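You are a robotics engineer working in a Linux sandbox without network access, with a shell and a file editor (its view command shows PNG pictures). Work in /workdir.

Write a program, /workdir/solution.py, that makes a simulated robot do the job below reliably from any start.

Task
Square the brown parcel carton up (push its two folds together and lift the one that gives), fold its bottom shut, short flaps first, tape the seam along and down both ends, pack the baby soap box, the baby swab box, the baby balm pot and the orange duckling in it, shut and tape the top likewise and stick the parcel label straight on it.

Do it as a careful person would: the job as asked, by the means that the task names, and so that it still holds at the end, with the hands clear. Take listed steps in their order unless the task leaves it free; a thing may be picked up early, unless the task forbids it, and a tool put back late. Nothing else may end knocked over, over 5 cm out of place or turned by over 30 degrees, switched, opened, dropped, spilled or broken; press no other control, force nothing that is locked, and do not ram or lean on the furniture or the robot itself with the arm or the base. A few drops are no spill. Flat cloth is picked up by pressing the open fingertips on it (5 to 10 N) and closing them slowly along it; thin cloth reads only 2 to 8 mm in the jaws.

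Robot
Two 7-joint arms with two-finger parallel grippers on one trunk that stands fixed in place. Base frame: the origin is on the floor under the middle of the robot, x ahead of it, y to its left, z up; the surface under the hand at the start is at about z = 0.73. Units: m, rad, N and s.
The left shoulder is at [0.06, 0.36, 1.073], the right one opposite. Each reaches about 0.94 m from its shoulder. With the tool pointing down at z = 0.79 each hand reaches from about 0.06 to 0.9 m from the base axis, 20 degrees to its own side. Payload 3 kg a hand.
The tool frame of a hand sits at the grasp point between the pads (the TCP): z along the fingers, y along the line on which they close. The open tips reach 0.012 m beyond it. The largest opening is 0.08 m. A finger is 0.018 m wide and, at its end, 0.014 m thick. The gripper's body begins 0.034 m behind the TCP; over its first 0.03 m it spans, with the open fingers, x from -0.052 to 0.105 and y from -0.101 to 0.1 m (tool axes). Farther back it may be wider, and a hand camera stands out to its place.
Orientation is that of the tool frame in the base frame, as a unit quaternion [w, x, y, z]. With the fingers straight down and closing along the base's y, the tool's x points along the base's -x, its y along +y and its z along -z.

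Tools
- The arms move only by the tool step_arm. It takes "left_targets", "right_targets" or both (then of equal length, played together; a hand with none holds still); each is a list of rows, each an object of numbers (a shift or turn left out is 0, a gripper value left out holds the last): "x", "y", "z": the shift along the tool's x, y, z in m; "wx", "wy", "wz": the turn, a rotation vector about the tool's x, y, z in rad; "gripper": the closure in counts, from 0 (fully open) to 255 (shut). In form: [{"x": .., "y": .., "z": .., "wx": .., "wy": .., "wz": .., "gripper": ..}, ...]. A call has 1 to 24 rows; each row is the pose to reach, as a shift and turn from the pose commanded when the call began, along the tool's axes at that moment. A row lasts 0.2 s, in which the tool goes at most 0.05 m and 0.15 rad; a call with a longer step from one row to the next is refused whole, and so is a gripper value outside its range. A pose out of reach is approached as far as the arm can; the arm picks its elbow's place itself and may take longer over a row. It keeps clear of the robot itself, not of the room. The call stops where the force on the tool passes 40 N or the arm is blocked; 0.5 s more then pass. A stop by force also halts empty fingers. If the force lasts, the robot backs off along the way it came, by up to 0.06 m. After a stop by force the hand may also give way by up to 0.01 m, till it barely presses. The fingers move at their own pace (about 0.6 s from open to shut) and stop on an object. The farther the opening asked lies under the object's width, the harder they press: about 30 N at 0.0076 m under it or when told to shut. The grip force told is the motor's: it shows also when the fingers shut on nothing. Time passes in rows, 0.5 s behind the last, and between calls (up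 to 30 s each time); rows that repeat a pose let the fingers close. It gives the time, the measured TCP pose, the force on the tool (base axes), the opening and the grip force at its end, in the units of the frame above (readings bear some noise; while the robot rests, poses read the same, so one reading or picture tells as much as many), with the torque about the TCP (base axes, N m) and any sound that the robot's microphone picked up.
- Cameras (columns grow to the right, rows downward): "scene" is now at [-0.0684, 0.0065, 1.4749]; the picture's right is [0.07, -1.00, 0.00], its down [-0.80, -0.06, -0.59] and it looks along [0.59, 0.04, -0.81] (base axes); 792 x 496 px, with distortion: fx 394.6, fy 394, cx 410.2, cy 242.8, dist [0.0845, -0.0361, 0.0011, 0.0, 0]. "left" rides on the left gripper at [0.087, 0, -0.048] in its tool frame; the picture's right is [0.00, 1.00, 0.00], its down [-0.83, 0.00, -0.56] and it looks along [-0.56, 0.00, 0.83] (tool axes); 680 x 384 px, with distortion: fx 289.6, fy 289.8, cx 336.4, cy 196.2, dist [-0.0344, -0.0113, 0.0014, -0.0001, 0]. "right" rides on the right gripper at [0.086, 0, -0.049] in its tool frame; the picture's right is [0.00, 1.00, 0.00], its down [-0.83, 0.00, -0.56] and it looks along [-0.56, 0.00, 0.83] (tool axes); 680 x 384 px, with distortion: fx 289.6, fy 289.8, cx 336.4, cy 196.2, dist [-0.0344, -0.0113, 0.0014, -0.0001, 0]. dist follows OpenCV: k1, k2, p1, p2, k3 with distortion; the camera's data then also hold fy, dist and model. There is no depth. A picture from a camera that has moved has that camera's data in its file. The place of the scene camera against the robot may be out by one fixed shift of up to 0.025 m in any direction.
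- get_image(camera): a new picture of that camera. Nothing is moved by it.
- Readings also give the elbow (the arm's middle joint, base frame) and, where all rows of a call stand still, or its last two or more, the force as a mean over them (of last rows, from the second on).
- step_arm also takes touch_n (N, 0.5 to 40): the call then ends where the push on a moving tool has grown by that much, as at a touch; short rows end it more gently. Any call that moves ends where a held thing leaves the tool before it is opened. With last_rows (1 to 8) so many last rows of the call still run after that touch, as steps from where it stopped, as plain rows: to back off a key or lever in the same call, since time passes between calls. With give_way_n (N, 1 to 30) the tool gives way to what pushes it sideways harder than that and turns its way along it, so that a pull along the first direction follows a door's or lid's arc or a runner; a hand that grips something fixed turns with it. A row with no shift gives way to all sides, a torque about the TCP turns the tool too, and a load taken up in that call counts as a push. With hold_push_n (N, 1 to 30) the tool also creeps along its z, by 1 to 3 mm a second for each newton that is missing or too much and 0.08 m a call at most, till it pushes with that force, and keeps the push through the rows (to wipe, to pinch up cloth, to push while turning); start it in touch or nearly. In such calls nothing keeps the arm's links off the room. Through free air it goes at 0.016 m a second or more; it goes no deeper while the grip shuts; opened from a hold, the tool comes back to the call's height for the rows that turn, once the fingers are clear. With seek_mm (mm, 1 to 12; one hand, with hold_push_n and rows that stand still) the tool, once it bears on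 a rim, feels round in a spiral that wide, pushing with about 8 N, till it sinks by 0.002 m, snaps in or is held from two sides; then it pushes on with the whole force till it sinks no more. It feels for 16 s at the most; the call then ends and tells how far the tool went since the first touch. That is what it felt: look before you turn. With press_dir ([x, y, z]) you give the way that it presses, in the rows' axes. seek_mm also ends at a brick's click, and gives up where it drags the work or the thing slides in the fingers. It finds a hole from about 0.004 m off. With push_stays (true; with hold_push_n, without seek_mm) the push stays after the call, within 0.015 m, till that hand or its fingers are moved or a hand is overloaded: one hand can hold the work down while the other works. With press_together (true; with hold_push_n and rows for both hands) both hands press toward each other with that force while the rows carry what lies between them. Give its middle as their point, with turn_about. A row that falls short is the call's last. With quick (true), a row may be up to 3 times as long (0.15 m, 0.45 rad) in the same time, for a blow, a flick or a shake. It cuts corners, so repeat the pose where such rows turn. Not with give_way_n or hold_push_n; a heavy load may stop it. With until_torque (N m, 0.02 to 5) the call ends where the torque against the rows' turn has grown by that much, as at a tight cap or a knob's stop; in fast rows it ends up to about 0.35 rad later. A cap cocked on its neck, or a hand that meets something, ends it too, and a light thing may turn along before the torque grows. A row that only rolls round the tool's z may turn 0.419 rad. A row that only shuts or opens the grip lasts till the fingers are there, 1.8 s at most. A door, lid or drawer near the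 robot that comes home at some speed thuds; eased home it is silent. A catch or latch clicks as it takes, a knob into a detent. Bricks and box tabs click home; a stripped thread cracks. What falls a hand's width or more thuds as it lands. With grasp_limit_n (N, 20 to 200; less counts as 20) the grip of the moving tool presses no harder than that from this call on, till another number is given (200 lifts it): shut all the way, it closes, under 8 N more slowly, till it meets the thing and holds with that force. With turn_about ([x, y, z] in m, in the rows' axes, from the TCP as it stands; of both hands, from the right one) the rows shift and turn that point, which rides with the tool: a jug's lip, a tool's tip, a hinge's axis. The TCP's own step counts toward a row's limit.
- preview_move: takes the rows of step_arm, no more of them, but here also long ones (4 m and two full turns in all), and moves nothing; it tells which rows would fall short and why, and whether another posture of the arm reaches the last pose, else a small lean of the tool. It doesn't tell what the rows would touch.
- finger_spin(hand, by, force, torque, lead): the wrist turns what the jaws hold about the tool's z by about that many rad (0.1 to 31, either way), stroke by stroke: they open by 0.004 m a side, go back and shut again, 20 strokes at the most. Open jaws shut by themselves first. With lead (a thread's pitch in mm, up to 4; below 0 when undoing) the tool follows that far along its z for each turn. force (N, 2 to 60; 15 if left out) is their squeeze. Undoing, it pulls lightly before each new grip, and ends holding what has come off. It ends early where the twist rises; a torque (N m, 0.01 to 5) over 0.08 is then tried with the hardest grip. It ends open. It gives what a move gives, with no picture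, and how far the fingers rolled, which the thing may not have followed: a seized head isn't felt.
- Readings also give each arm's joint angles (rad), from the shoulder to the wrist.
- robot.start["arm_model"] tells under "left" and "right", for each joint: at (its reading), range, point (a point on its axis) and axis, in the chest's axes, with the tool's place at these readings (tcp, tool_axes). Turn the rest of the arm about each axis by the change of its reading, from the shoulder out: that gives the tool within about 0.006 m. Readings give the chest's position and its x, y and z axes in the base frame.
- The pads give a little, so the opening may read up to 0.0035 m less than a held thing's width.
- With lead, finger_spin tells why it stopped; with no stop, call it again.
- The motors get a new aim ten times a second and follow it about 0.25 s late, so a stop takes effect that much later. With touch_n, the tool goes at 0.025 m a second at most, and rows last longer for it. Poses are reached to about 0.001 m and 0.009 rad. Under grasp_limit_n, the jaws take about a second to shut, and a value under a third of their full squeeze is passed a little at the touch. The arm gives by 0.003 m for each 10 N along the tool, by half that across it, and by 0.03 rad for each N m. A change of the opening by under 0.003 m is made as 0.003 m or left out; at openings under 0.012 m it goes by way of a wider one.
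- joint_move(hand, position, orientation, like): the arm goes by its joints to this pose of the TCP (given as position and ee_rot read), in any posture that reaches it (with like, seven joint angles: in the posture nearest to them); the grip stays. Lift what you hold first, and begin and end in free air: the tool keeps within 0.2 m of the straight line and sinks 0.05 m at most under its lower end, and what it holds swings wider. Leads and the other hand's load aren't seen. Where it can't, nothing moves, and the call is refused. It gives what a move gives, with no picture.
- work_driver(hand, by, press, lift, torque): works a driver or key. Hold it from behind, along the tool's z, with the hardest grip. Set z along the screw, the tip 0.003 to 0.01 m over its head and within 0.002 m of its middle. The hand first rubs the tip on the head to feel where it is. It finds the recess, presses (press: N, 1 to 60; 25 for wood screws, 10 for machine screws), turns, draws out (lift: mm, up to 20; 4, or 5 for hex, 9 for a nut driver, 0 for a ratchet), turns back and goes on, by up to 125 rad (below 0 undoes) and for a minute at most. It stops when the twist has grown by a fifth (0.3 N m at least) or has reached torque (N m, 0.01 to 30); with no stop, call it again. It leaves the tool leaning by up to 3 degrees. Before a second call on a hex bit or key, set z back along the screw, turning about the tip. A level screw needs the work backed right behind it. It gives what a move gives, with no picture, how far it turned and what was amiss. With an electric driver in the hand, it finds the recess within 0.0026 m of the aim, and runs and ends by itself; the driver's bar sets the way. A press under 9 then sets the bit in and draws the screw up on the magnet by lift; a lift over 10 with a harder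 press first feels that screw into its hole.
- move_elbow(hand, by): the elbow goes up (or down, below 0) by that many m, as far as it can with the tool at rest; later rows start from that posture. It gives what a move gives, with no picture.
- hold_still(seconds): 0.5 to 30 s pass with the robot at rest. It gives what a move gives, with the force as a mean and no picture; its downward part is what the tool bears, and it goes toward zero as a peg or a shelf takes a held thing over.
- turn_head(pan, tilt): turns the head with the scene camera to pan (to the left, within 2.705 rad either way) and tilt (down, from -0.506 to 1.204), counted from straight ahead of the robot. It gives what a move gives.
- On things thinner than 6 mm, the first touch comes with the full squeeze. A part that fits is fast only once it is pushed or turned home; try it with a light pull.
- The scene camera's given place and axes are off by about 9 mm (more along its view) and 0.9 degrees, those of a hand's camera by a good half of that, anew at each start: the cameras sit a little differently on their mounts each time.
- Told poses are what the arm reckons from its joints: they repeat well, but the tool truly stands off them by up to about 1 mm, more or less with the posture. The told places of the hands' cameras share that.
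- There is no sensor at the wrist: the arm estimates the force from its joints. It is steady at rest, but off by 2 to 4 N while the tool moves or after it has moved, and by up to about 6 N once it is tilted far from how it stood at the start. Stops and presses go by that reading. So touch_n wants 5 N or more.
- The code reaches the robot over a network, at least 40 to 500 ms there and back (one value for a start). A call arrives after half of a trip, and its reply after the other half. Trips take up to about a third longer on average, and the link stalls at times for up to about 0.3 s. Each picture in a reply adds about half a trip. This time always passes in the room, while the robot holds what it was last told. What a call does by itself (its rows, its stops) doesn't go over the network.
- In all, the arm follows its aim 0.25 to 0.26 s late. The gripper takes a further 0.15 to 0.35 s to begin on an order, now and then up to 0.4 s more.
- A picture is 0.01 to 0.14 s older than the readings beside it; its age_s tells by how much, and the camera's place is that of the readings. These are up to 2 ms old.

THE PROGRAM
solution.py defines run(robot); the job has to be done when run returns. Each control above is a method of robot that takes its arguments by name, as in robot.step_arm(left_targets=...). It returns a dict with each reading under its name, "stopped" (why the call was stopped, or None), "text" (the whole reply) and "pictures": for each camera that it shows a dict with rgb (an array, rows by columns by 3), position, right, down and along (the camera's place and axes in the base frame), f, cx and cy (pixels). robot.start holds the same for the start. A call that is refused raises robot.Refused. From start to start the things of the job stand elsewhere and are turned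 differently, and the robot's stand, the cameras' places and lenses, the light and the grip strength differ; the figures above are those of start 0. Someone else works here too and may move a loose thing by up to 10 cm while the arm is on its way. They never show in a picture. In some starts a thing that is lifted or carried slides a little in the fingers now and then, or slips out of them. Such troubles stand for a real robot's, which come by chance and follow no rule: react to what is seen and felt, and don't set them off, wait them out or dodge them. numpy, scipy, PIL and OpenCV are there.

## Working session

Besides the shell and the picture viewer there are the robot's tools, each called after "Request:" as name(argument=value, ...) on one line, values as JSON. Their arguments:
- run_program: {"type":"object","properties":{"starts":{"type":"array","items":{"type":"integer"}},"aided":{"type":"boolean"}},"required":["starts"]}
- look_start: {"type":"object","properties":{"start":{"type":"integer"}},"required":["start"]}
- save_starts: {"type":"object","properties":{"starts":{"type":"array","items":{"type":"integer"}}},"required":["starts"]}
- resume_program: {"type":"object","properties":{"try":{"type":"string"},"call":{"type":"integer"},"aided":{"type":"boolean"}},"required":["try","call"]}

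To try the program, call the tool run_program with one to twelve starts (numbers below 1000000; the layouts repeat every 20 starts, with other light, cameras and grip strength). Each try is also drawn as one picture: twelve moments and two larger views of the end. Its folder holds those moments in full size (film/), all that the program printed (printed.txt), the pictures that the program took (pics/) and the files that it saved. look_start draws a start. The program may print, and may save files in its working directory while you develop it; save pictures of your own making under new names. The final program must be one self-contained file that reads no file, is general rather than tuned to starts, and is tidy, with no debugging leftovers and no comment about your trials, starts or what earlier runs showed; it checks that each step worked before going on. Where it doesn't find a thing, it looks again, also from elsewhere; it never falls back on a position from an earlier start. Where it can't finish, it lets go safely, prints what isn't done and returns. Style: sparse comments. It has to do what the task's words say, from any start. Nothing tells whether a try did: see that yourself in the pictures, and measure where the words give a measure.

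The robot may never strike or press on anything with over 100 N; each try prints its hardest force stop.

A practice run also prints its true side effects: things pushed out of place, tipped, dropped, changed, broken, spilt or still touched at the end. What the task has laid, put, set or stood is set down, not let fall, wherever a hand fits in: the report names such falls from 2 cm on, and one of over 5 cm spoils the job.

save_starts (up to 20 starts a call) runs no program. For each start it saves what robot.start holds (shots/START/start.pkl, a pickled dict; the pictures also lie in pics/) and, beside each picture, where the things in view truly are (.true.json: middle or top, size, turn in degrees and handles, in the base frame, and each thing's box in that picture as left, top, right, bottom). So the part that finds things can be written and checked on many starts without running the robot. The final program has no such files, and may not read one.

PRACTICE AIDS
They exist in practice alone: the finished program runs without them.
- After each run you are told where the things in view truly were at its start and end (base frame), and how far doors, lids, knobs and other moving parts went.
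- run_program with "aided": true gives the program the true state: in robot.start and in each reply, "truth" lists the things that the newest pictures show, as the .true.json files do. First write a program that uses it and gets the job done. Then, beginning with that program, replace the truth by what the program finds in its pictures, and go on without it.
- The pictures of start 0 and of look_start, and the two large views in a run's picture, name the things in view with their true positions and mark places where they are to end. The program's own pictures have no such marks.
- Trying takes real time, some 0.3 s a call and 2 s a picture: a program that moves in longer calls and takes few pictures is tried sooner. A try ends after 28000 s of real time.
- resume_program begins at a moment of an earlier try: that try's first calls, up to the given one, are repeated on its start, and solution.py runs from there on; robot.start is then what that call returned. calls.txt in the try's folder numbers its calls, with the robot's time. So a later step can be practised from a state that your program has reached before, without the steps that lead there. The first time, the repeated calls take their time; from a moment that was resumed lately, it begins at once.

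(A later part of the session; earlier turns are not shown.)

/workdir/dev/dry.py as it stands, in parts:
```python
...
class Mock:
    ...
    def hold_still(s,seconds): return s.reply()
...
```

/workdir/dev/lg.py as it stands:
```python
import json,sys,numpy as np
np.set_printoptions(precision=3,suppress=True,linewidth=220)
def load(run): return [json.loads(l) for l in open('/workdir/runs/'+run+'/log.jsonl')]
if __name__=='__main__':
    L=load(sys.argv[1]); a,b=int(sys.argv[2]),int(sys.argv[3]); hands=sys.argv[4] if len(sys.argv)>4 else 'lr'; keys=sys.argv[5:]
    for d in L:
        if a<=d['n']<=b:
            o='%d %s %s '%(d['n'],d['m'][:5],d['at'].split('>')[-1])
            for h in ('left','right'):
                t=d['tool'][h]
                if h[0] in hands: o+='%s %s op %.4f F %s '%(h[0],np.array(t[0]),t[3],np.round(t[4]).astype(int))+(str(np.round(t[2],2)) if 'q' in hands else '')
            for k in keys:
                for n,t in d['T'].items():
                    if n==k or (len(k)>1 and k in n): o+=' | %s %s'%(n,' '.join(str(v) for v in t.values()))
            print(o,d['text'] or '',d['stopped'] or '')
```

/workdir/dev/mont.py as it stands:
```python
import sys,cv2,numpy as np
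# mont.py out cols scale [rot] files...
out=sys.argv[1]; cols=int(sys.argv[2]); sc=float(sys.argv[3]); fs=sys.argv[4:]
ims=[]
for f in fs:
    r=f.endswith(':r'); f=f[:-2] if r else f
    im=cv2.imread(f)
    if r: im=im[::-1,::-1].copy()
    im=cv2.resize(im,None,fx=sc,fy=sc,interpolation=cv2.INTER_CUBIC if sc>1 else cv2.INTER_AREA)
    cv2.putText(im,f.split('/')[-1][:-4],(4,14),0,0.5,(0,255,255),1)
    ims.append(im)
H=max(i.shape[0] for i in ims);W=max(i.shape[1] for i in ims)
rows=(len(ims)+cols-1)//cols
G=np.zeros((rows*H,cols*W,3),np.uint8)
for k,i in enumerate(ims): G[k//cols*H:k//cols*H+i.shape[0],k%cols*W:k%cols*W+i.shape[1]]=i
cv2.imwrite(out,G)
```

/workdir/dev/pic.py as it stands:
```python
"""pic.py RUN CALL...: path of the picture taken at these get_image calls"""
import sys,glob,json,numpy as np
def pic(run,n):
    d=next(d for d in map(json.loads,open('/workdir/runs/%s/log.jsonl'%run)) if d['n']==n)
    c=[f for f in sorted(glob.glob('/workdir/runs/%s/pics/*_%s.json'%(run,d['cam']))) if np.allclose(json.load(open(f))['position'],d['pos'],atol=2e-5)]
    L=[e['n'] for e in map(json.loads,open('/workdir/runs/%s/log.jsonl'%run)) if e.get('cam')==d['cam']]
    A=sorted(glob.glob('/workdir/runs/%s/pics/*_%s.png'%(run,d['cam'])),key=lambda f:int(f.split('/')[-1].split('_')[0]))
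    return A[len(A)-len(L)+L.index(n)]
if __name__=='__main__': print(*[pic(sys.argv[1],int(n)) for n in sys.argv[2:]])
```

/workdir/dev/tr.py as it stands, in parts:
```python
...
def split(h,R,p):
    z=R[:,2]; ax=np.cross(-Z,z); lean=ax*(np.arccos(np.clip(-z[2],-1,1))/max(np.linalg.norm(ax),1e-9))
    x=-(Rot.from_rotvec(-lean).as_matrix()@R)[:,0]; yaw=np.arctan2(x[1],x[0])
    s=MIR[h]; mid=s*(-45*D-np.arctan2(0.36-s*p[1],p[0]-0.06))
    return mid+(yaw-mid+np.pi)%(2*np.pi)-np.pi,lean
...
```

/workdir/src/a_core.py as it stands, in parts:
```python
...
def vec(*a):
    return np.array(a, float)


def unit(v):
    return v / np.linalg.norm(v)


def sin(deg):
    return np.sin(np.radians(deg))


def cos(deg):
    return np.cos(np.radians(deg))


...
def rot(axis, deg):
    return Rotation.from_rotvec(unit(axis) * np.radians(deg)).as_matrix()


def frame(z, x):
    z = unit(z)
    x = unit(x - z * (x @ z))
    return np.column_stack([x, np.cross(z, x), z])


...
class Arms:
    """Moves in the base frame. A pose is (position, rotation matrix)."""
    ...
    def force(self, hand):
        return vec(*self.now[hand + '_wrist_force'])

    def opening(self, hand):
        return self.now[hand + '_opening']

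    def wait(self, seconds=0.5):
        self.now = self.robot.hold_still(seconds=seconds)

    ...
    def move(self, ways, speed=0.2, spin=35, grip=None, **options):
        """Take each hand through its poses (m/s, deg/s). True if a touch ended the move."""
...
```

View /tmp/m.png

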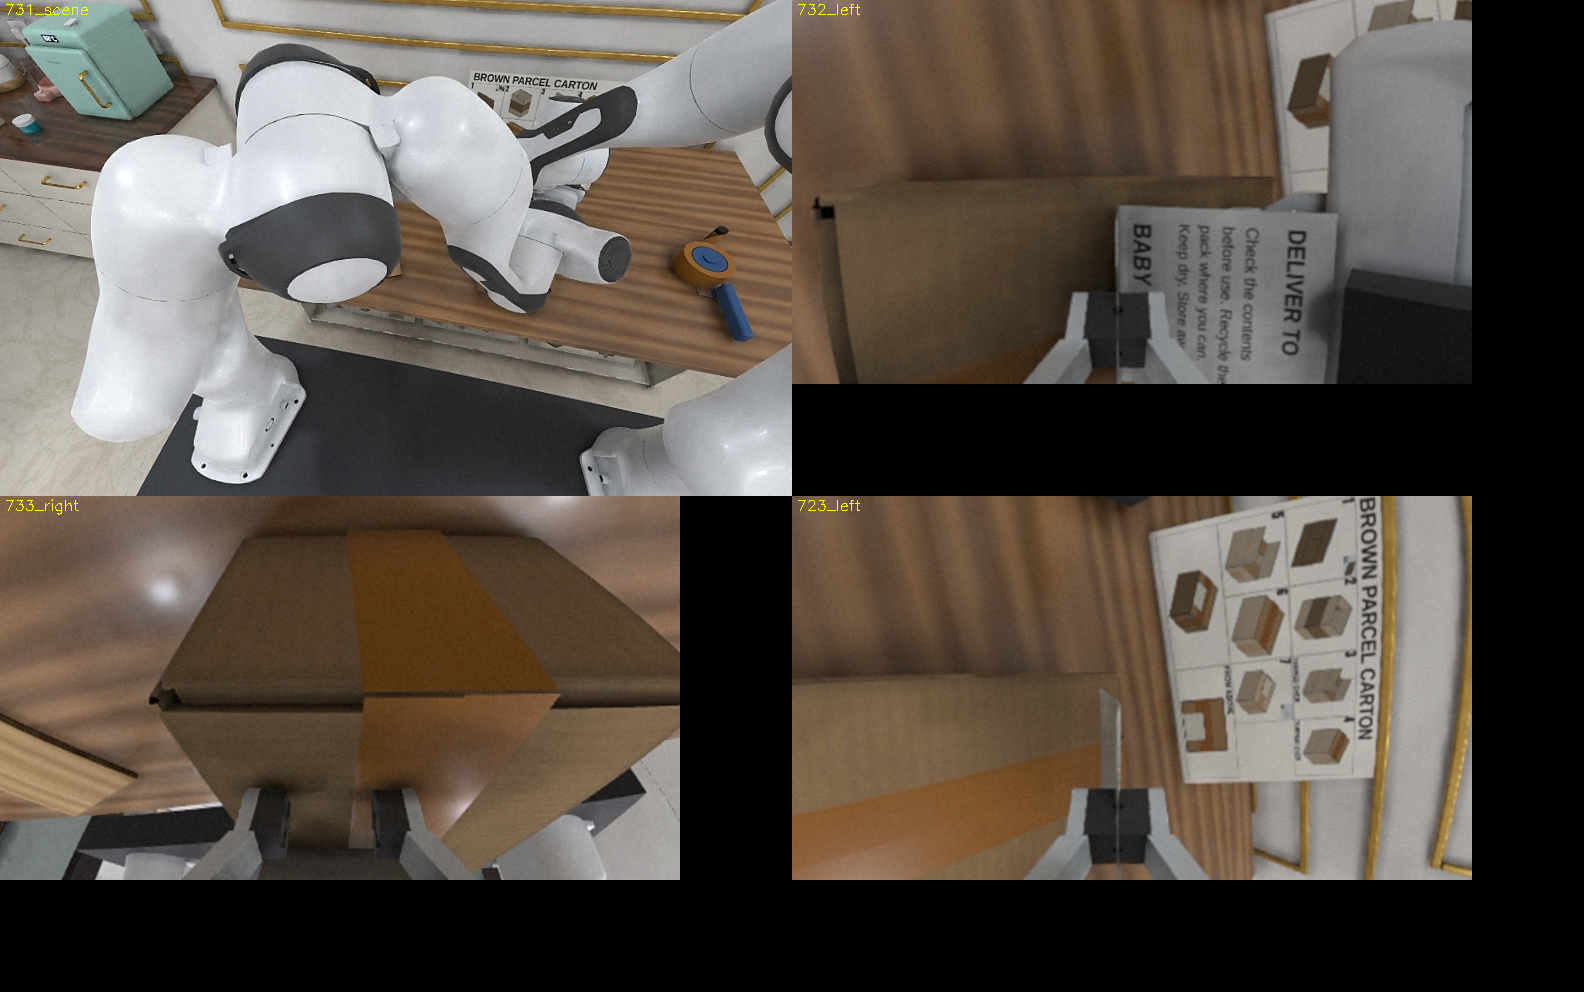

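Request:
resume_program(try="108_start212", call=665, aided=true)

```text
start 212: the program ran to its end; ended at 1389 s after 4 calls; force stops 0; side effects: pc label is still touched; picture: runs/111_start212/film.png
truly, at the start (base frame, m): brown parcel carton middle [0.473, -0.128, 0.732], turned 40.0 degrees; baby soap box middle [0.451, 0.334, 0.754], turned -73.0 degrees; brown parcel carton inside top [0.505, -0.166, 0.808], turned 40.0 degrees; baby swab box middle [0.411, 0.202, 0.759], turned -63.0 degrees; baby balm pot middle [0.37, 0.301, 0.758], turned -157.0 degrees; orange duckling middle [0.492, 0.236, 0.761], turned 133.0 degrees; parcel label middle [0.708, 0.15, 0.805], turned -100.0 degrees; brown parcel carton left bottom flap middle [0.508, -0.216, 0.738], turned to 0.0 degrees (shut 90.0, open 0.0); brown parcel carton front bottom flap middle [0.533, -0.2, 0.732], turned to 0.0 degrees (shut 90.0, open 0.0); brown parcel carton left wall middle [0.45, -0.148, 0.738], turned to 2.0 degrees (shut 90.0, open 0.0); brown parcel carton back bottom flap middle [0.648, -0.103, 0.741], turned to 0.0 degrees (shut 90.0, open 0.0); gift board middle [0.432, 0.267, 0.734], turned -157.0 degrees; brown parcel carton back wall middle [0.587, -0.031, 0.741], turned to 178.0 degrees (shut 90.0, open 0.0); brown parcel carton back top flap middle [0.527, 0.04, 0.741], turned to 0.0 degrees (shut 90.0, open 0.0); brown parcel carton left top flap middle [0.392, -0.079, 0.738], turned to 0.0 degrees (shut 90.0, open 0.0); brown parcel carton front top flap middle [0.412, -0.056, 0.732], turned to 0.0 degrees (shut 90.0, open 0.0)
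truly, at the end (base frame, m): brown parcel carton middle [0.447, -0.23, 0.787], turned 165.0 degrees; parcel label middle [0.469, -0.124, 0.877], turned -105.0 degrees; brown parcel carton back top flap middle [0.476, -0.118, 0.843], turned to 89.4 degrees (shut 90.0, open 0.0); brown parcel carton right top flap middle [0.4, -0.138, 0.839], turned to 89.7 degrees (shut 90.0, open 0.0); brown parcel carton front top flap middle [0.457, -0.193, 0.843], turned to 89.4 degrees (shut 90.0, open 0.0); brown parcel carton back wall middle [0.485, -0.081, 0.787], turned to 90.4 degrees (shut 90.0, open 0.0); brown parcel carton left top flap middle [0.533, -0.173, 0.839], turned to 89.7 degrees (shut 90.0, open 0.0); brown parcel carton right wall middle [0.363, -0.129, 0.787], turned to 89.6 degrees (shut 90.0, open 0.0); brown parcel carton left wall middle [0.57, -0.183, 0.787], turned to 89.6 degrees (shut 90.0, open 0.0); blue tape gun middle [0.509, -0.609, 0.759], turned 0.0 degrees; gift board middle [0.432, 0.267, 0.734], turned -157.0 degrees; label feeder middle [0.734, 0.146, 0.767], turned -100.0 degrees
truly, parts that move: brown parcel carton left bottom flap turns from 90 (shut) to 0 (open) degrees: 0 at the start, 0 to 112.1 on the way, 89.7 at the end; brown parcel carton front bottom flap turns from 90 (shut) to 0 (open) degrees: 0 at the start, -0.1 to 90.3 on the way, 90 at the end; brown parcel carton left wall turns from 90 (shut) to 0 (open) degrees: 2 at the start, 2 to 135 on the way, 89.6 at the end; brown parcel carton back bottom flap turns from 90 (shut) to 0 (open) degrees: 0 at the start, -17.6 to 90.3 on the way, 90 at the end; brown parcel carton back wall turns from 90 (shut) to 0 (open) degrees: 178 at the start, 45 to 178 on the way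, 90.4 at the end; brown parcel carton back top flap turns from 90 (shut) to 0 (open) degrees: 0 at the start, -79.3 to 90.3 on the way, 89.4 at the end; brown parcel carton left top flap turns from 90 (shut) to 0 (open) degrees: 0 at the start, -80.1 to 111 on the way, 89.7 at the end; brown parcel carton front top flap turns from 90 (shut) to 0 (open) degrees: 0 at the start, -79.5 to 90.3 on the way, 89.4 at the end
left_position [0.441, -0.1164, 0.8705] left_opening 0.0004 right_position [0.4199, -0.6202, 1.1199] left_wrist_force [2.8, 2.2, 9.0] right_wrist_force [-2.6, -0.5, -0.4] scene {'name': 'parcel label', 'centre': [0.469, -0.124, 0.876], 'yaw': -105.0, 'tilt': 56}
left {'name': 'parcel label', 'centre': [0.469, -0.124, 0.876], 'yaw': -105.0, 'tilt': 56}
right {'name': 'brown parcel carton', 'centre': [0.447, -0.23, 0.787], 'yaw': 165.0, 'tilt': 90}
right {'name': 'parcel label', 'centre': [0.469, -0.124, 0.876], 'yaw': -105.0, 'tilt': 56}
right {'name': 'label feeder', 'centre': [0.734, 0.146, 0.767], 'yaw': -100.0, 'tilt': 0}
```

```bash
cd /workdir && python3 dev/mont.py /tmp/m.png 2 1.0 $(ls runs/111_start212/pics/*.png | tail -2) ; cat runs/111_start212/pics/*right.true.json 2>/dev/null | head -c 600; python3 - <<'E'
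import json,glob
for d in sorted(glob.glob('/workdir/runs/*_start*/log.jsonl')):
    L=[json.loads(l) for l in open(d)]
    S=[e for e in L if 'lay_label' in e['at'] and 'parcel label' in e['T'] and e['m']!='get_image']
    for a,b in zip(S,S[1:]):
        za,zb=a['tool']['left'][0][2],b['tool']['left'][0][2]
        if 0.94<za<0.97 and 0.86<zb<0.88:
            ta,tb=a['T']['parcel label'],b['T']['parcel label']
            import numpy as np
            f=lambda e,t:(np.round(1e3*(np.array(t['centre'])-e['tool']['left'][0])).astype(int).tolist(),t['tilt'])
            print(d.split('/')[-2],f(a,ta),f(b,tb))
E
```

```text
076_start10 ([35, 0, -48], 57) ([42, 0, -6], 52)
076_start19 ([34, -1, -46], 56) ([51, -1, -14], 1)
078_start0 ([28, -7, -39], 55) ([43, -12, -8], 3)
079_start42 ([26, -10, -40], 56) ([41, -15, -10], 2)
079_start53 ([28, -8, -40], 55) ([43, -13, -10], 0)
079_start57 ([29, -9, -41], 56) ([43, -13, -10], 1)
087_start63 ([28, -8, -41], 56) ([42, -13, -10], 0)
087_start64 ([27, -9, -40], 56) ([43, -14, -8], 0)
087_start66 ([30, -8, -43], 56) ([46, -12, -12], 0)
087_start67 ([28, -9, -41], 56) ([44, -14, -11], 1)
087_start70 ([27, -7, -37], 54) ([41, -12, -7], 2)
087_start71 ([28, -9, -40], 55) ([42, -13, -9], 0)
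090_start81 ([28, -9, -41], 56) ([43, -13, -11], 0)
090_start88 ([28, -6, -40], 56) ([44, -11, -9], 0)
090_start89 ([28, -9, -40], 55) ([43, -12, -10], 0)
090_start93 ([27, -7, -40], 56) ([42, -11, -9], 0)
090_start94 ([29, -7, -40], 56) ([43, -11, -10], 0)
090_start95 ([28, -8, -40], 56) ([43, -12, -10], 0)
090_start96 ([26, -10, -39], 56) ([41, -14, -10], 0)
090_start98 ([29, -10, -41], 55) ([43, -13, -10], 2)
095_start100 ([28, -8, -38], 54) ([42, -12, -9], 1)
095_start103 ([28, -8, -41], 56) ([44, -13, -11], 0)
095_start105 ([28, -8, -41], 56) ([43, -13, -11], 0)
095_start107 ([29, -9, -41], 54) ([44, -13, -11], 0)
095_start112 ([28, -9, -40], 56) ([43, -13, -10], 0)
095_start117 ([27, -9, -39], 56) ([42, -13, -9], 0)
095_start119 ([27, -7, -39], 55) ([42, -11, -9], 1)
098_start102 ([27, -7, -39], 56) ([43, -11, -8], 0)
099_start121 ([29, -9, -41], 53) ([43, -13, -11], 2)
099_start124 ([30, -9, -42], 55) ([45, -13, -11], 0)
099_start128 ([27, -8, -40], 56) ([42, -12, -10], 0)
099_start129 ([27, -7, -39], 56) ([43, -11, -10], 3)
099_start133 ([32, -9, -43], 55) ([46, -12, -13], 1)
099_start135 ([27, -8, -41], 56) ([43, -12, -9], 0)
099_start136 ([26, -7, -40], 56) ([42, -11, -9], 0)
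099_start138 ([28, -8, -41], 55) ([43, -12, -10], 1)
109_start213 ([28, -8, -40], 56) ([43, -12, -10], 1)
```

View /tmp/m.png

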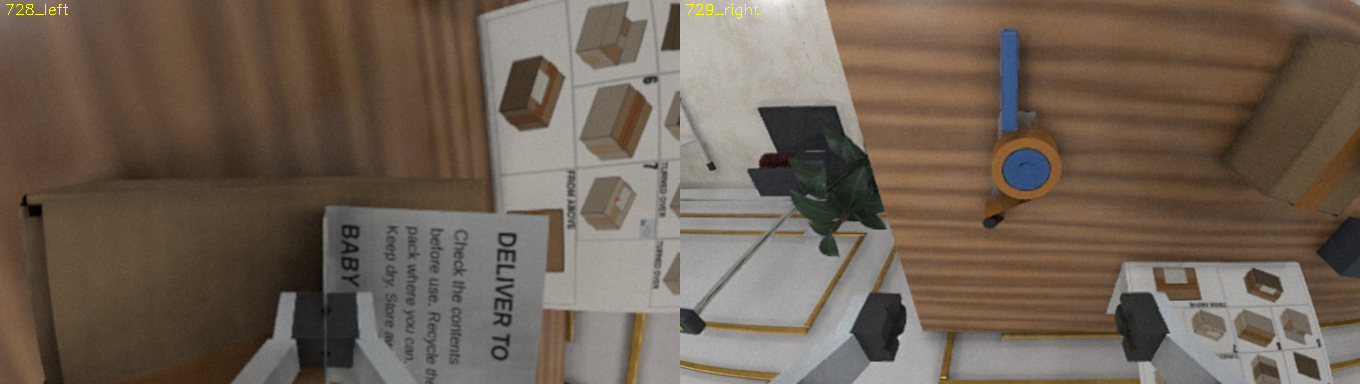

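```bash
cd /workdir && cat > dev/lab1.py <<'E'


def run(robot):
    if 'left_position' not in robot.start: robot.start = robot.hold_still(seconds=0.5)
    A = Arms(robot); p, R = A.aim['left']
    w = (R @ rot(Y, -30))[:, 2]; u = unit(w * (1, 1, 0)); middle = p + 0.005 * u - 0.11 * Z
    def pinch(point, way, pitch): return point, frame(way * cos(pitch) - Z * sin(pitch), np.cross(Z, way)) @ rot(Y, 30)
    def lay(x, z, pitch=57): return pinch(middle + x * u + z * Z, u, pitch)
    def show(tag):
        t = next((t for t in A.now.get('truth', []) if t['name'] == 'parcel label'), None)
        if t: d = vec(*t['centre']) - middle; print(tag, 'x %.0f z %.0f tilt' % (1e3 * d @ u, 1e3 * d[2]), t['tilt'], np.round(A.force('left')).astype(int), A.opening('left'))
    A.wait(); show('start'); print(next(t for t in A.now['truth'] if t['name'] == 'parcel label'))
    K = np.array(WAY)
    for a, b in zip(K, K[1:]):
        for s in np.linspace(a, b, 1 + int(np.ceil(np.hypot(*(b - a)[:2]) / STEP)))[1:]:
            A.move({'left': lay(*s)}, speed=0.025); show('%.0f %.0f %.0f:' % (s[0] * 1e3, s[1] * 1e3, s[2]))
E
{ cat src/a_core.py dev/lab1.py; echo 'WAY=[(-0.005,0.11,45),(-0.005,0.08,45),(-0.012,0.07,45),(-0.025,0.05,48),(-0.035,0.035,52),(-0.042,0.022,57)]; STEP=0.005'; } > solution.py
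```

```text
(no output)
```

Request:
resume_program(try="108_start212", call=664, aided=true)

```text
start 212: the program ran to its end; ended at 1402 s after 22 calls; force stops 0; side effects: pc label is still touched; picture: runs/112_start212/film.png
truly, at the start (base frame, m): brown parcel carton middle [0.473, -0.128, 0.732], turned 40.0 degrees; baby soap box middle [0.451, 0.334, 0.754], turned -73.0 degrees; brown parcel carton inside top [0.505, -0.166, 0.808], turned 40.0 degrees; baby swab box middle [0.411, 0.202, 0.759], turned -63.0 degrees; baby balm pot middle [0.37, 0.301, 0.758], turned -157.0 degrees; orange duckling middle [0.492, 0.236, 0.761], turned 133.0 degrees; parcel label middle [0.708, 0.15, 0.805], turned -100.0 degrees; brown parcel carton left bottom flap middle [0.508, -0.216, 0.738], turned to 0.0 degrees (shut 90.0, open 0.0); brown parcel carton front bottom flap middle [0.533, -0.2, 0.732], turned to 0.0 degrees (shut 90.0, open 0.0); brown parcel carton left wall middle [0.45, -0.148, 0.738], turned to 2.0 degrees (shut 90.0, open 0.0); brown parcel carton back bottom flap middle [0.648, -0.103, 0.741], turned to 0.0 degrees (shut 90.0, open 0.0); gift board middle [0.432, 0.267, 0.734], turned -157.0 degrees; brown parcel carton back wall middle [0.587, -0.031, 0.741], turned to 178.0 degrees (shut 90.0, open 0.0); brown parcel carton back top flap middle [0.527, 0.04, 0.741], turned to 0.0 degrees (shut 90.0, open 0.0); brown parcel carton left top flap middle [0.392, -0.079, 0.738], turned to 0.0 degrees (shut 90.0, open 0.0); brown parcel carton front top flap middle [0.412, -0.056, 0.732], turned to 0.0 degrees (shut 90.0, open 0.0)
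truly, at the end (base frame, m): brown parcel carton middle [0.447, -0.23, 0.787], turned 166.0 degrees; parcel label middle [0.485, -0.13, 0.861], turned -105.0 degrees; brown parcel carton back top flap middle [0.475, -0.118, 0.844], turned to 89.3 degrees (shut 90.0, open 0.0); brown parcel carton right top flap middle [0.399, -0.138, 0.839], turned to 89.7 degrees (shut 90.0, open 0.0); brown parcel carton front top flap middle [0.456, -0.193, 0.843], turned to 89.4 degrees (shut 90.0, open 0.0); brown parcel carton back wall middle [0.484, -0.081, 0.787], turned to 90.4 degrees (shut 90.0, open 0.0); brown parcel carton left top flap middle [0.532, -0.173, 0.839], turned to 89.7 degrees (shut 90.0, open 0.0); brown parcel carton right wall middle [0.362, -0.128, 0.787], turned to 89.6 degrees (shut 90.0, open 0.0); brown parcel carton left wall middle [0.569, -0.182, 0.787], turned to 89.6 degrees (shut 90.0, open 0.0); blue tape gun middle [0.509, -0.609, 0.759], turned 0.0 degrees; gift board middle [0.432, 0.267, 0.734], turned -157.0 degrees; label feeder middle [0.734, 0.146, 0.767], turned -100.0 degrees
truly, parts that move: brown parcel carton left bottom flap turns from 90 (shut) to 0 (open) degrees: 0 at the start, 0 to 112.1 on the way, 89.7 at the end; brown parcel carton front bottom flap turns from 90 (shut) to 0 (open) degrees: 0 at the start, -0.1 to 90.3 on the way, 90 at the end; brown parcel carton left wall turns from 90 (shut) to 0 (open) degrees: 2 at the start, 2 to 135 on the way, 89.6 at the end; brown parcel carton back bottom flap turns from 90 (shut) to 0 (open) degrees: 0 at the start, -17.6 to 90.3 on the way, 90 at the end; brown parcel carton back wall turns from 90 (shut) to 0 (open) degrees: 178 at the start, 45 to 178 on the way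, 90.4 at the end; brown parcel carton back top flap turns from 90 (shut) to 0 (open) degrees: 0 at the start, -79.3 to 90.3 on the way, 89.3 at the end; brown parcel carton left top flap turns from 90 (shut) to 0 (open) degrees: 0 at the start, -80.1 to 111 on the way, 89.7 at the end; brown parcel carton front top flap turns from 90 (shut) to 0 (open) degrees: 0 at the start, -79.5 to 90.3 on the way, 89.4 at the end
start x 25 z 71 tilt 55 [-1  2  1] 0.0004
{'name': 'parcel label', 'centre': [0.505, -0.133, 0.916], 'size': [0.076, 0.114, 0.0], 'yaw': -105.0, 'tilt': 55, 'foot_top_z': [0.871, 0.962]}
-5 105 45: x 25 z 67 tilt 55 [0 3 1] 0.0004
-5 100 45: x 24 z 61 tilt 55 [0 2 1] 0.0004
-5 95 45: x 24 z 56 tilt 55 [-1  3  2] 0.0004
-5 90 45: x 24 z 51 tilt 55 [-1  2  1] 0.0004
-5 85 45: x 25 z 46 tilt 54 [0 3 0] 0.0004
-5 80 45: x 27 z 43 tilt 51 [0 3 1] 0.0004
-7 77 45: x 26 z 42 tilt 48 [-1  4  0] 0.0004
-10 73 45: x 27 z 40 tilt 45 [-1  4  1] 0.0004
-12 70 45: x 26 z 38 tilt 42 [-1  3  0] 0.0004
-15 66 46: x 25 z 36 tilt 39 [0 3 0] 0.0004
-17 62 46: x 24 z 34 tilt 37 [0 2 1] 0.0004
-20 58 47: x 22 z 32 tilt 33 [0 4 1] 0.0004
-22 54 47: x 20 z 30 tilt 31 [-1  3  0] 0.0004
-25 50 48: x 18 z 28 tilt 28 [1 4 0] 0.0004
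-28 46 49: x 17 z 26 tilt 26 [0 3 2] 0.0004
-30 42 50: x 15 z 24 tilt 24 [0 3 1] 0.0004
-32 39 51: x 13 z 23 tilt 21 [0 3 1] 0.0004
-35 35 52: x 11 z 21 tilt 14 [-1  3  0] 0.0004
-37 31 54: x 9 z 19 tilt 6 [0 4 1] 0.0004
-40 26 55: x 5 z 17 tilt 1 [0 4 1] 0.0004
-42 22 57: x 5 z 16 tilt 1 [3 3 8] 0.0004
```

```bash
cd /workdir && cat > dev/lab2.py <<'E'


def run(robot):
    if 'left_position' not in robot.start: robot.start = robot.hold_still(seconds=0.5)
    A = Arms(robot); p, R = A.aim['left']
    w = (R @ rot(Y, -30))[:, 2]; u = unit(w * (1, 1, 0)); middle = p + 0.005 * u - 0.11 * Z
    def pinch(point, way, pitch): return point, frame(way * cos(pitch) - Z * sin(pitch), np.cross(Z, way)) @ rot(Y, 30)
    def lay(x, z, pitch=57): return pinch(middle + x * u + z * Z, u, pitch)
    def show(tag):
        t = next((t for t in A.now.get('truth', []) if t['name'] == 'parcel label'), None)
        if t: d = vec(*t['centre']) - middle; print(tag, 'x %.0f z %.0f tilt' % (1e3 * d @ u, 1e3 * d[2]), t['tilt'], 'Fz %.0f' % A.force('left')[2], end=' | ')
        else: print(tag, 'unseen', end=' | ')
    for z in ZS:
        way = [lay(-0.005, 0.08, 45), lay(-0.012, 0.07, 45), lay(-0.025, 0.05, 48), lay(-0.035, 0.035, 52), lay(-0.042, z)]
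        A.move({'left': way}, speed=0.025); show('%.0f:' % (z * 1e3))
        A.move({'left': way[-2::-1] + [lay(-0.005, 0.11, 45)]}, speed=0.025); show('up'); print()
E
{ cat src/a_core.py dev/lab2.py; echo 'ZS=[0.022,0.03,0.028,0.026,0.024,0.022,0.022,0.02,0.02,0.018]'; } > solution.py
```

```text
(no output)
```

Request:
resume_program(try="108_start212", call=664, aided=true)

```text
start 212: the program ran to its end; ended at 1479 s after 20 calls; force stops 0; side effects: pc label is still touched; picture: runs/113_start212/film.png
truly, at the start (base frame, m): brown parcel carton middle [0.473, -0.128, 0.732], turned 40.0 degrees; baby soap box middle [0.451, 0.334, 0.754], turned -73.0 degrees; brown parcel carton inside top [0.505, -0.166, 0.808], turned 40.0 degrees; baby swab box middle [0.411, 0.202, 0.759], turned -63.0 degrees; baby balm pot middle [0.37, 0.301, 0.758], turned -157.0 degrees; orange duckling middle [0.492, 0.236, 0.761], turned 133.0 degrees; parcel label middle [0.708, 0.15, 0.805], turned -100.0 degrees; brown parcel carton left bottom flap middle [0.508, -0.216, 0.738], turned to 0.0 degrees (shut 90.0, open 0.0); brown parcel carton front bottom flap middle [0.533, -0.2, 0.732], turned to 0.0 degrees (shut 90.0, open 0.0); brown parcel carton left wall middle [0.45, -0.148, 0.738], turned to 2.0 degrees (shut 90.0, open 0.0); brown parcel carton back bottom flap middle [0.648, -0.103, 0.741], turned to 0.0 degrees (shut 90.0, open 0.0); gift board middle [0.432, 0.267, 0.734], turned -157.0 degrees; brown parcel carton back wall middle [0.587, -0.031, 0.741], turned to 178.0 degrees (shut 90.0, open 0.0); brown parcel carton back top flap middle [0.527, 0.04, 0.741], turned to 0.0 degrees (shut 90.0, open 0.0); brown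 parcel carton left top flap middle [0.392, -0.079, 0.738], turned to 0.0 degrees (shut 90.0, open 0.0); brown parcel carton front top flap middle [0.412, -0.056, 0.732], turned to 0.0 degrees (shut 90.0, open 0.0)
truly, at the end (base frame, m): brown parcel carton middle [0.447, -0.228, 0.788], turned 166.0 degrees; parcel label middle [0.504, -0.134, 0.916], turned -105.0 degrees; brown parcel carton back top flap middle [0.474, -0.115, 0.844], turned to 89.2 degrees (shut 90.0, open 0.0); brown parcel carton front top flap middle [0.457, -0.191, 0.844], turned to 89.3 degrees (shut 90.0, open 0.0); brown parcel carton left top flap middle [0.532, -0.17, 0.84], turned to 89.6 degrees (shut 90.0, open 0.0); brown parcel carton right top flap middle [0.399, -0.136, 0.84], turned to 89.6 degrees (shut 90.0, open 0.0); brown parcel carton back wall middle [0.484, -0.078, 0.787], turned to 90.4 degrees (shut 90.0, open 0.0); brown parcel carton left wall middle [0.569, -0.179, 0.788], turned to 89.6 degrees (shut 90.0, open 0.0); brown parcel carton right wall middle [0.362, -0.127, 0.788], turned to 89.6 degrees (shut 90.0, open 0.0); blue tape gun middle [0.509, -0.609, 0.759], turned 0.0 degrees; label feeder middle [0.734, 0.146, 0.767], turned -100.0 degrees; parcel leaflet middle [0.901, -0.167, 0.863], turned -91.0 degrees
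truly, parts that move: brown parcel carton left bottom flap turns from 90 (shut) to 0 (open) degrees: 0 at the start, 0 to 0 on the way, 0 at the end; brown parcel carton front bottom flap turns from 90 (shut) to 0 (open) degrees: 0 at the start, 0 to 0 on the way, 0 at the end; brown parcel carton left wall turns from 90 (shut) to 0 (open) degrees: 2 at the start, 2 to 89.6 on the way, 89.6 at the end; brown parcel carton back bottom flap turns from 90 (shut) to 0 (open) degrees: 0 at the start, 0 to 0 on the way, 0 at the end; brown parcel carton back wall turns from 90 (shut) to 0 (open) degrees: 178 at the start, 90.4 to 178 on the way, 90.4 at the end; brown parcel carton back top flap turns from 90 (shut) to 0 (open) degrees: 0 at the start, 0 to 89.4 on the way, 89.2 at the end; brown parcel carton left top flap turns from 90 (shut) to 0 (open) degrees: 0 at the start, 0 to 89.7 on the way, 89.6 at the end; brown parcel carton front top flap turns from 90 (shut) to 0 (open) degrees: 0 at the start, 0 to 89.4 on the way, 89.3 at the end
22: x 5 z 16 tilt 1 Fz 10 | up x 25 z 71 tilt 55 Fz -1 | 
30: x 3 z 19 tilt 5 Fz 1 | up x 25 z 71 tilt 55 Fz -0 | 
28: x 2 z 18 tilt 2 Fz 0 | up x 24 z 72 tilt 55 Fz -0 | 
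26: x 2 z 17 tilt 1 Fz 1 | up x 24 z 72 tilt 55 Fz 0 | 
24: x 4 z 16 tilt 0 Fz 4 | up x 24 z 71 tilt 55 Fz 1 | 
22: x 5 z 16 tilt 1 Fz 8 | up x 24 z 72 tilt 55 Fz 2 | 
22: x 4 z 16 tilt 1 Fz 8 | up x 22 z 84 tilt 87 Fz -3 | 
20: x 5 z 16 tilt 1 Fz 12 | up x 24 z 71 tilt 55 Fz -1 | 
20: x 5 z 16 tilt 1 Fz 13 | up x 25 z 71 tilt 55 Fz 0 | 
18: x 6 z 16 tilt 1 Fz 17 | up x 24 z 71 tilt 55 Fz 0 |
```

```bash
cd /workdir && cat > dev/lab3.py <<'E'


def run(robot):
    if 'left_position' not in robot.start: robot.start = robot.hold_still(seconds=0.5)
    A = Arms(robot); p, R = A.aim['left']
    w = (R @ rot(Y, -30))[:, 2]; u = unit(w * (1, 1, 0)); middle = p + 0.005 * u - 0.11 * Z
    def pinch(point, way, pitch): return point, frame(way * cos(pitch) - Z * sin(pitch), np.cross(Z, way)) @ rot(Y, 30)
    def lay(x, z, pitch=57): return pinch(middle + x * u + z * Z, u, pitch)
    def state():
        t = next((t for t in A.now.get('truth', []) if t['name'] == 'parcel label'), None)
        d = vec(*t['centre']) - middle; return round(1e3 * d @ u), round(1e3 * d[2]), t['tilt']
    rng = np.random.default_rng(1); snaps = 0
    for z0 in ZS:
        bad = 0
        for i in range(N):
            dz = rng.uniform(-0.0015, 0.0015); z = z0 + dz
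            way = [lay(-0.005, 0.08 + dz, 45), lay(-0.012, 0.07 + dz, 45), lay(-0.025, 0.05 + dz, 48), lay(-0.035, 0.035 + dz, 52), lay(-0.042, z)]
            A.move({'left': way}, speed=0.025); a = state()
            if (i == 0 or a[2] > 15) and snaps < 8: robot.get_image(camera='left'); snaps += 1
            A.move({'left': way[-2::-1] + [lay(-0.005, 0.11, 45)]}, speed=0.025); b = state()
            if a[2] > 15 or abs(b[2] - 55) > 5 or abs(b[1] - 71) > 5: print(z0, i, a, b); bad += 1
        print('z', z0, 'odd', bad, 'of', N, a, b)
E
{ cat src/a_core.py dev/lab3.py; echo 'ZS=[0.028,0.022]; N=60'; } > solution.py
```

```text
(no output)
```

Request:
resume_program(try="108_start212", call=664, aided=true)

```text
start 212: the program crashed; ended at 2456 s after 230 calls; force stops 0; side effects: pc carton front top is still touched; picture: runs/114_start212/film.png
truly, at the start (base frame, m): brown parcel carton middle [0.473, -0.128, 0.732], turned 40.0 degrees; baby soap box middle [0.451, 0.334, 0.754], turned -73.0 degrees; brown parcel carton inside top [0.505, -0.166, 0.808], turned 40.0 degrees; baby swab box middle [0.411, 0.202, 0.759], turned -63.0 degrees; baby balm pot middle [0.37, 0.301, 0.758], turned -157.0 degrees; orange duckling middle [0.492, 0.236, 0.761], turned 133.0 degrees; parcel label middle [0.708, 0.15, 0.805], turned -100.0 degrees; brown parcel carton left bottom flap middle [0.508, -0.216, 0.738], turned to 0.0 degrees (shut 90.0, open 0.0); brown parcel carton front bottom flap middle [0.533, -0.2, 0.732], turned to 0.0 degrees (shut 90.0, open 0.0); brown parcel carton left wall middle [0.45, -0.148, 0.738], turned to 2.0 degrees (shut 90.0, open 0.0); brown parcel carton back bottom flap middle [0.648, -0.103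, 0.741], turned to 0.0 degrees (shut 90.0, open 0.0); gift board middle [0.432, 0.267, 0.734], turned -157.0 degrees; brown parcel carton back wall middle [0.587, -0.031, 0.741], turned to 178.0 degrees (shut 90.0, open 0.0); brown parcel carton back top flap middle [0.527, 0.04, 0.741], turned to 0.0 degrees (shut 90.0, open 0.0); brown parcel carton left top flap middle [0.392, -0.079, 0.738], turned to 0.0 degrees (shut 90.0, open 0.0); brown parcel carton front top flap middle [0.412, -0.056, 0.732], turned to 0.0 degrees (shut 90.0, open 0.0)
truly, at the end (base frame, m): brown parcel carton middle [0.406, -0.18, 0.788], turned 145.0 degrees; parcel label middle [0.501, -0.137, 0.848], turned -106.0 degrees; brown parcel carton front top flap middle [0.428, -0.149, 0.845], turned to 88.3 degrees (shut 90.0, open 0.0); brown parcel carton back top flap middle [0.471, -0.085, 0.845], turned to 88.3 degrees (shut 90.0, open 0.0); brown parcel carton right top flap middle [0.393, -0.078, 0.84], turned to 89.6 degrees (shut 90.0, open 0.0); brown parcel carton left top flap middle [0.506, -0.156, 0.84], turned to 89.6 degrees (shut 90.0, open 0.0); brown parcel carton back wall middle [0.493, -0.054, 0.788], turned to 90.5 degrees (shut 90.0, open 0.0); brown parcel carton right wall middle [0.362, -0.056, 0.788], turned to 89.5 degrees (shut 90.0, open 0.0); brown parcel carton left wall middle [0.537, -0.178, 0.788], turned to 89.5 degrees (shut 90.0, open 0.0); blue tape gun middle [0.509, -0.609, 0.759], turned 0.0 degrees; label feeder middle [0.734, 0.146, 0.767], turned -100.0 degrees
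truly, parts that move: brown parcel carton left bottom flap turns from 90 (shut) to 0 (open) degrees: 0 at the start, 0 to 0 on the way, 0 at the end; brown parcel carton front bottom flap turns from 90 (shut) to 0 (open) degrees: 0 at the start, 0 to 0 on the way, 0 at the end; brown parcel carton left wall turns from 90 (shut) to 0 (open) degrees: 2 at the start, 2 to 89.6 on the way, 89.5 at the end; brown parcel carton back bottom flap turns from 90 (shut) to 0 (open) degrees: 0 at the start, 0 to 0 on the way, 0 at the end; brown parcel carton back wall turns from 90 (shut) to 0 (open) degrees: 178 at the start, 90.4 to 178 on the way, 90.5 at the end; brown parcel carton back top flap turns from 90 (shut) to 0 (open) degrees: 0 at the start, 0 to 89.4 on the way, 88.3 at the end; brown parcel carton left top flap turns from 90 (shut) to 0 (open) degrees: 0 at the start, 0 to 89.7 on the way, 89.6 at the end; brown parcel carton front top flap turns from 90 (shut) to 0 (open) degrees: 0 at the start, 0 to 89.4 on the way, 88.3 at the end
 (10, 17, 1) (27, 78, 93)
z 0.028 odd 10 of 60 (10, 17, 1) (27, 78, 93)
0.022 0 (12, 16, 1) (31, 65, 55)
0.022 1 (-1, 31, 50) (31, 65, 55)
0.022 2 (12, 16, 1) (31, 65, 55)
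0.022 3 (12, 16, 1) (31, 65, 55)
0.022 4 (12, 16, 1) (31, 65, 55)
0.022 5 (13, 16, 1) (27, 77, 94)
0.022 6 (13, 16, 1) (26, 76, 99)
0.022 7 (12, 16, 1) (27, 76, 97)
0.022 8 (13, 15, 1) (31, 64, 55)
0.022 9 (13, 15, 1) (27, 76, 96)
0.022 10 (13, 15, 1) (32, 64, 55)
0.022 11 (13, 15, 1) (29, 76, 93)
0.022 12 (14, 15, 1) (33, 63, 55)
0.022 13 (13, 15, 1) (32, 63, 55)
0.022 14 (14, 15, 1) (33, 63, 55)
0.022 15 (14, 14, 1) (33, 63, 55)
0.022 16 (14, 15, 1) (33, 63, 55)
0.022 17 (13, 15, 1) (28, 75, 96)
0.022 18 (14, 15, 1) (33, 63, 55)
0.022 19 (14, 15, 1) (33, 63, 55)
0.022 20 (14, 15, 1) (29, 75, 94)
0.022 21 (14, 14, 1) (32, 63, 55)
0.022 22 (14, 14, 1) (33, 62, 55)
0.022 23 (15, 14, 1) (33, 63, 55)
0.022 24 (14, 14, 1) (33, 62, 55)
0.022 25 (15, 14, 1) (33, 62, 55)
0.022 26 (15, 14, 1) (33, 62, 55)
0.022 27 (15, 14, 1) (33, 62, 55)
0.022 28 (15, 14, 1) (28, 74, 97)
0.022 29 (15, 14, 1) (34, 62, 55)
0.022 30 (15, 14, 1) (34, 61, 55)
0.022 31 (15, 13, 1) (34, 61, 55)
0.022 32 (15, 13, 1) (33, 62, 55)
0.022 33 (16, 13, 1) (34, 61, 55)
0.022 34 (16, 13, 1) (34, 61, 55)
0.022 35 (15, 13, 1) (34, 61, 55)
0.022 36 (16, 13, 1) (34, 61, 55)
0.022 37 (16, 14, 1) (34, 61, 55)
0.022 38 (16, 13, 1) (34, 60, 55)
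0.022 39 (16, 13, 1) (35, 60, 55)
0.022 40 (15, 13, 1) (34, 61, 55)
0.022 41 (16, 13, 1) (35, 60, 55)
0.022 42 (15, 13, 1) (35, 61, 55)
0.022 43 (16, 13, 1) (34, 61, 55)
0.022 44 (16, 13, 1) (34, 60, 55)
0.022 45 (16, 13, 1) (35, 60, 55)
0.022 46 (17, 12, 1) (30, 71, 98)
0.022 47 (18, 11, 1) (36, 59, 55)
0.022 48 (20, 11, 1) (37, 58, 55)
0.022 49 (20, 10, 1) (38, 58, 55)
0.022 50 (21, 10, 1) (39, 57, 55)
Traceback (most recent call last):
  File "solution.py", line 282, in run
    A.move({'left': way[-2::-1] + [lay(-0.005, 0.11, 45)]}, speed=0.025); b = state()
    ~~~~~~^^^^^^^^^^^^^^^^^^^^^^^^^^^^^^^^^^^^^^^^^^^^^^^^^^^^^^^^^^^^^^
  File "solution.py", line 185, in move
    raise (Slip if 'left the tool' in self.now['stopped'] else Setback)(self.now['stopped'])
<run_path>.Slip: stopped in row 1 (left hand): the held thing left the tool; the commanded pose is now the measured one
```

```bash
cd /workdir && head -11 runs/114_start212/printed.txt; ls runs/114_start212/pics/*.png; python3 dev/mont.py /tmp/m.png 2 1.0 $(ls runs/114_start212/pics/*left.png | tail -4)
```

```text
0.028 2 (2, 17, 1) (22, 84, 89)
0.028 39 (7, 17, 1) (25, 80, 88)
0.028 45 (-1, 24, 50) (29, 67, 55)
0.028 47 (0, 23, 45) (28, 67, 55)
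0.028 48 (7, 17, 1) (24, 79, 97)
0.028 52 (8, 17, 1) (24, 79, 97)
0.028 54 (8, 17, 1) (26, 78, 93)
0.028 55 (-1, 28, 55) (30, 66, 55)
0.028 58 (9, 17, 1) (26, 78, 94)
0.028 59 (10, 17, 1) (27, 78, 93)
z 0.028 odd 10 of 60 (10, 17, 1) (27, 78, 93)
runs/114_start212/pics/725_left.png
runs/114_start212/pics/727_left.png
runs/114_start212/pics/823_left.png
runs/114_start212/pics/828_left.png
runs/114_start212/pics/846_left.png
runs/114_start212/pics/857_left.png
runs/114_start212/pics/860_left.png
```

View /tmp/m.png

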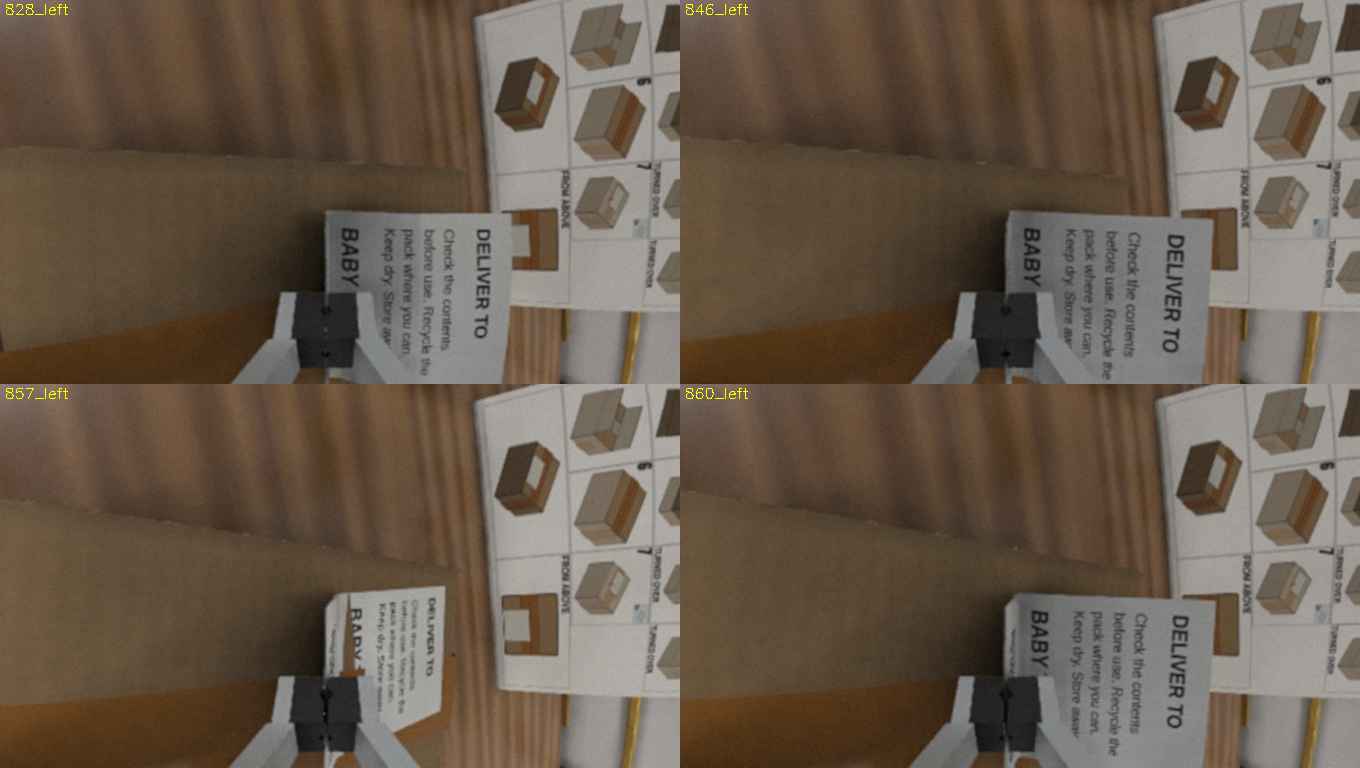

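```bash
cd /workdir && python3 dev/lg.py 109_start212 484 527 l swab | grep -v 'look:' | cut -c1-200 | head -20; ls runs/109_start212/state* | tail -4; python3 - <<'E'
import json,subprocess
L=[json.loads(l) for l in open('/workdir/runs/109_start212/log.jsonl')]
N=[str(d['n']) for d in L if d['m']=='get_image' and d['n']>489]; print(N)
f=subprocess.check_output(['python3','dev/pic.py','109_start212',*N[:12]]).decode().split()
subprocess.run(['python3','dev/mont.py','/tmp/m.png','4','0.6',*f])
E
```

```text
484 get_i snap:756 l [0.417 0.204 0.823] op 0.0800 F [-2  0  0]  | baby swab box [0.411, 0.202, 0.759] -63.0 0  
485 step_ take:1555 l [0.417 0.205 0.818] op 0.0800 F [-2  0  0]  | baby swab box [0.411, 0.202, 0.759] -63.0 0  
486 step_ take:1556 l [0.416 0.205 0.778] op 0.0800 F [-3 -1  1]  | baby swab box [0.411, 0.202, 0.759] -63.0 0  
487 step_ take:1559 l [0.417 0.205 0.778] op 0.0723 F [-3 -1  1]  | baby swab box [0.411, 0.202, 0.759] -63.0 0  
488 step_ pack:1502 l [0.416 0.205 0.981] op 0.0725 F [-1  1  0]  | baby swab box [0.41, 0.202, 0.962] -63.0 0  
489 step_ pack:1502 l [0.438 0.08  0.98 ] op 0.0583 F [-2  0  0]  | baby swab box [0.457, -0.012, 0.754] -83.0 90 ['heard: thud'] stopped in row 13 (left hand): the held thing left the tool; the comma
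490 hold_ let_go:909 l [0.438 0.08  0.979] op 0.0196 F [-2  1  0]  | baby swab box [0.457, -0.012, 0.754] -83.0 90  
491 step_ let_go:926 l [0.438 0.08  1.08 ] op 0.0000 F [-2  2  0]  | baby swab box [0.457, -0.012, 0.754] -83.0 90  
492 joint let_go:926 l [0.42 0.5  1.12] op 0.0000 F [-1  2  1]  | baby swab box [0.457, -0.012, 0.754] -83.0 90  
495 get_i snap:756 l [ 0.461 -0.162  1.007] op 0.0800 F [-1  2  2]  | baby swab box [0.457, -0.012, 0.754] -83.0 90  
499 get_i snap:756 l [0.42 0.5  1.12] op 0.0800 F [-1  0  2]  | baby swab box [0.457, -0.012, 0.754] -83.0 90  
501 get_i snap:756 l [0.42 0.5  1.12] op 0.0800 F [-1  1  1]  | baby swab box [0.457, -0.012, 0.754] -83.0 90  
505 get_i snap:756 l [0.438 0.173 0.98 ] op 0.0800 F [-2  3  2]  | baby swab box [0.457, -0.012, 0.754] -83.0 90  
509 get_i snap:756 l [0.331 0.299 0.975] op 0.0800 F [1 2 2]  | baby swab box [0.457, -0.012, 0.754] -83.0 90  
512 get_i snap:756 l [0.311 0.329 1.123] op 0.0800 F [-3  2  0]  | baby swab box [0.457, -0.012, 0.754] -83.0 90  
514 get_i snap:756 l [0.298 0.316 1.123] op 0.0800 F [1 3 2]  | baby swab box [0.457, -0.012, 0.754] -83.0 90  
516 get_i snap:756 l [ 0.584 -0.047  1.123] op 0.0800 F [-1  0  1]  | baby swab box [0.457, -0.012, 0.754] -83.0 90  
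518 get_i snap:756 l [ 0.59  -0.064  1.123] op 0.0800 F [-1  2  1]  | baby swab box [0.457, -0.012, 0.754] -83.0 90  
521 get_i snap:756 l [ 0.486 -0.041  0.975] op 0.0800 F [0 2 0]  | baby swab box [0.457, -0.012, 0.754] -83.0 90  
525 get_i snap:756 l [ 0.487 -0.041  0.975] op 0.0800 F [0 2 1]  | baby swab box [0.457, -0.012, 0.754] -83.0 90  
runs/109_start212/state_7_447.pkl
runs/109_start212/state_7_466.pkl
runs/109_start212/state_8_470.pkl
runs/109_start212/state_8_492.pkl
['495', '499', '501', '505', '509', '512', '514', '516', '518', '521', '525', '526', '527']
```

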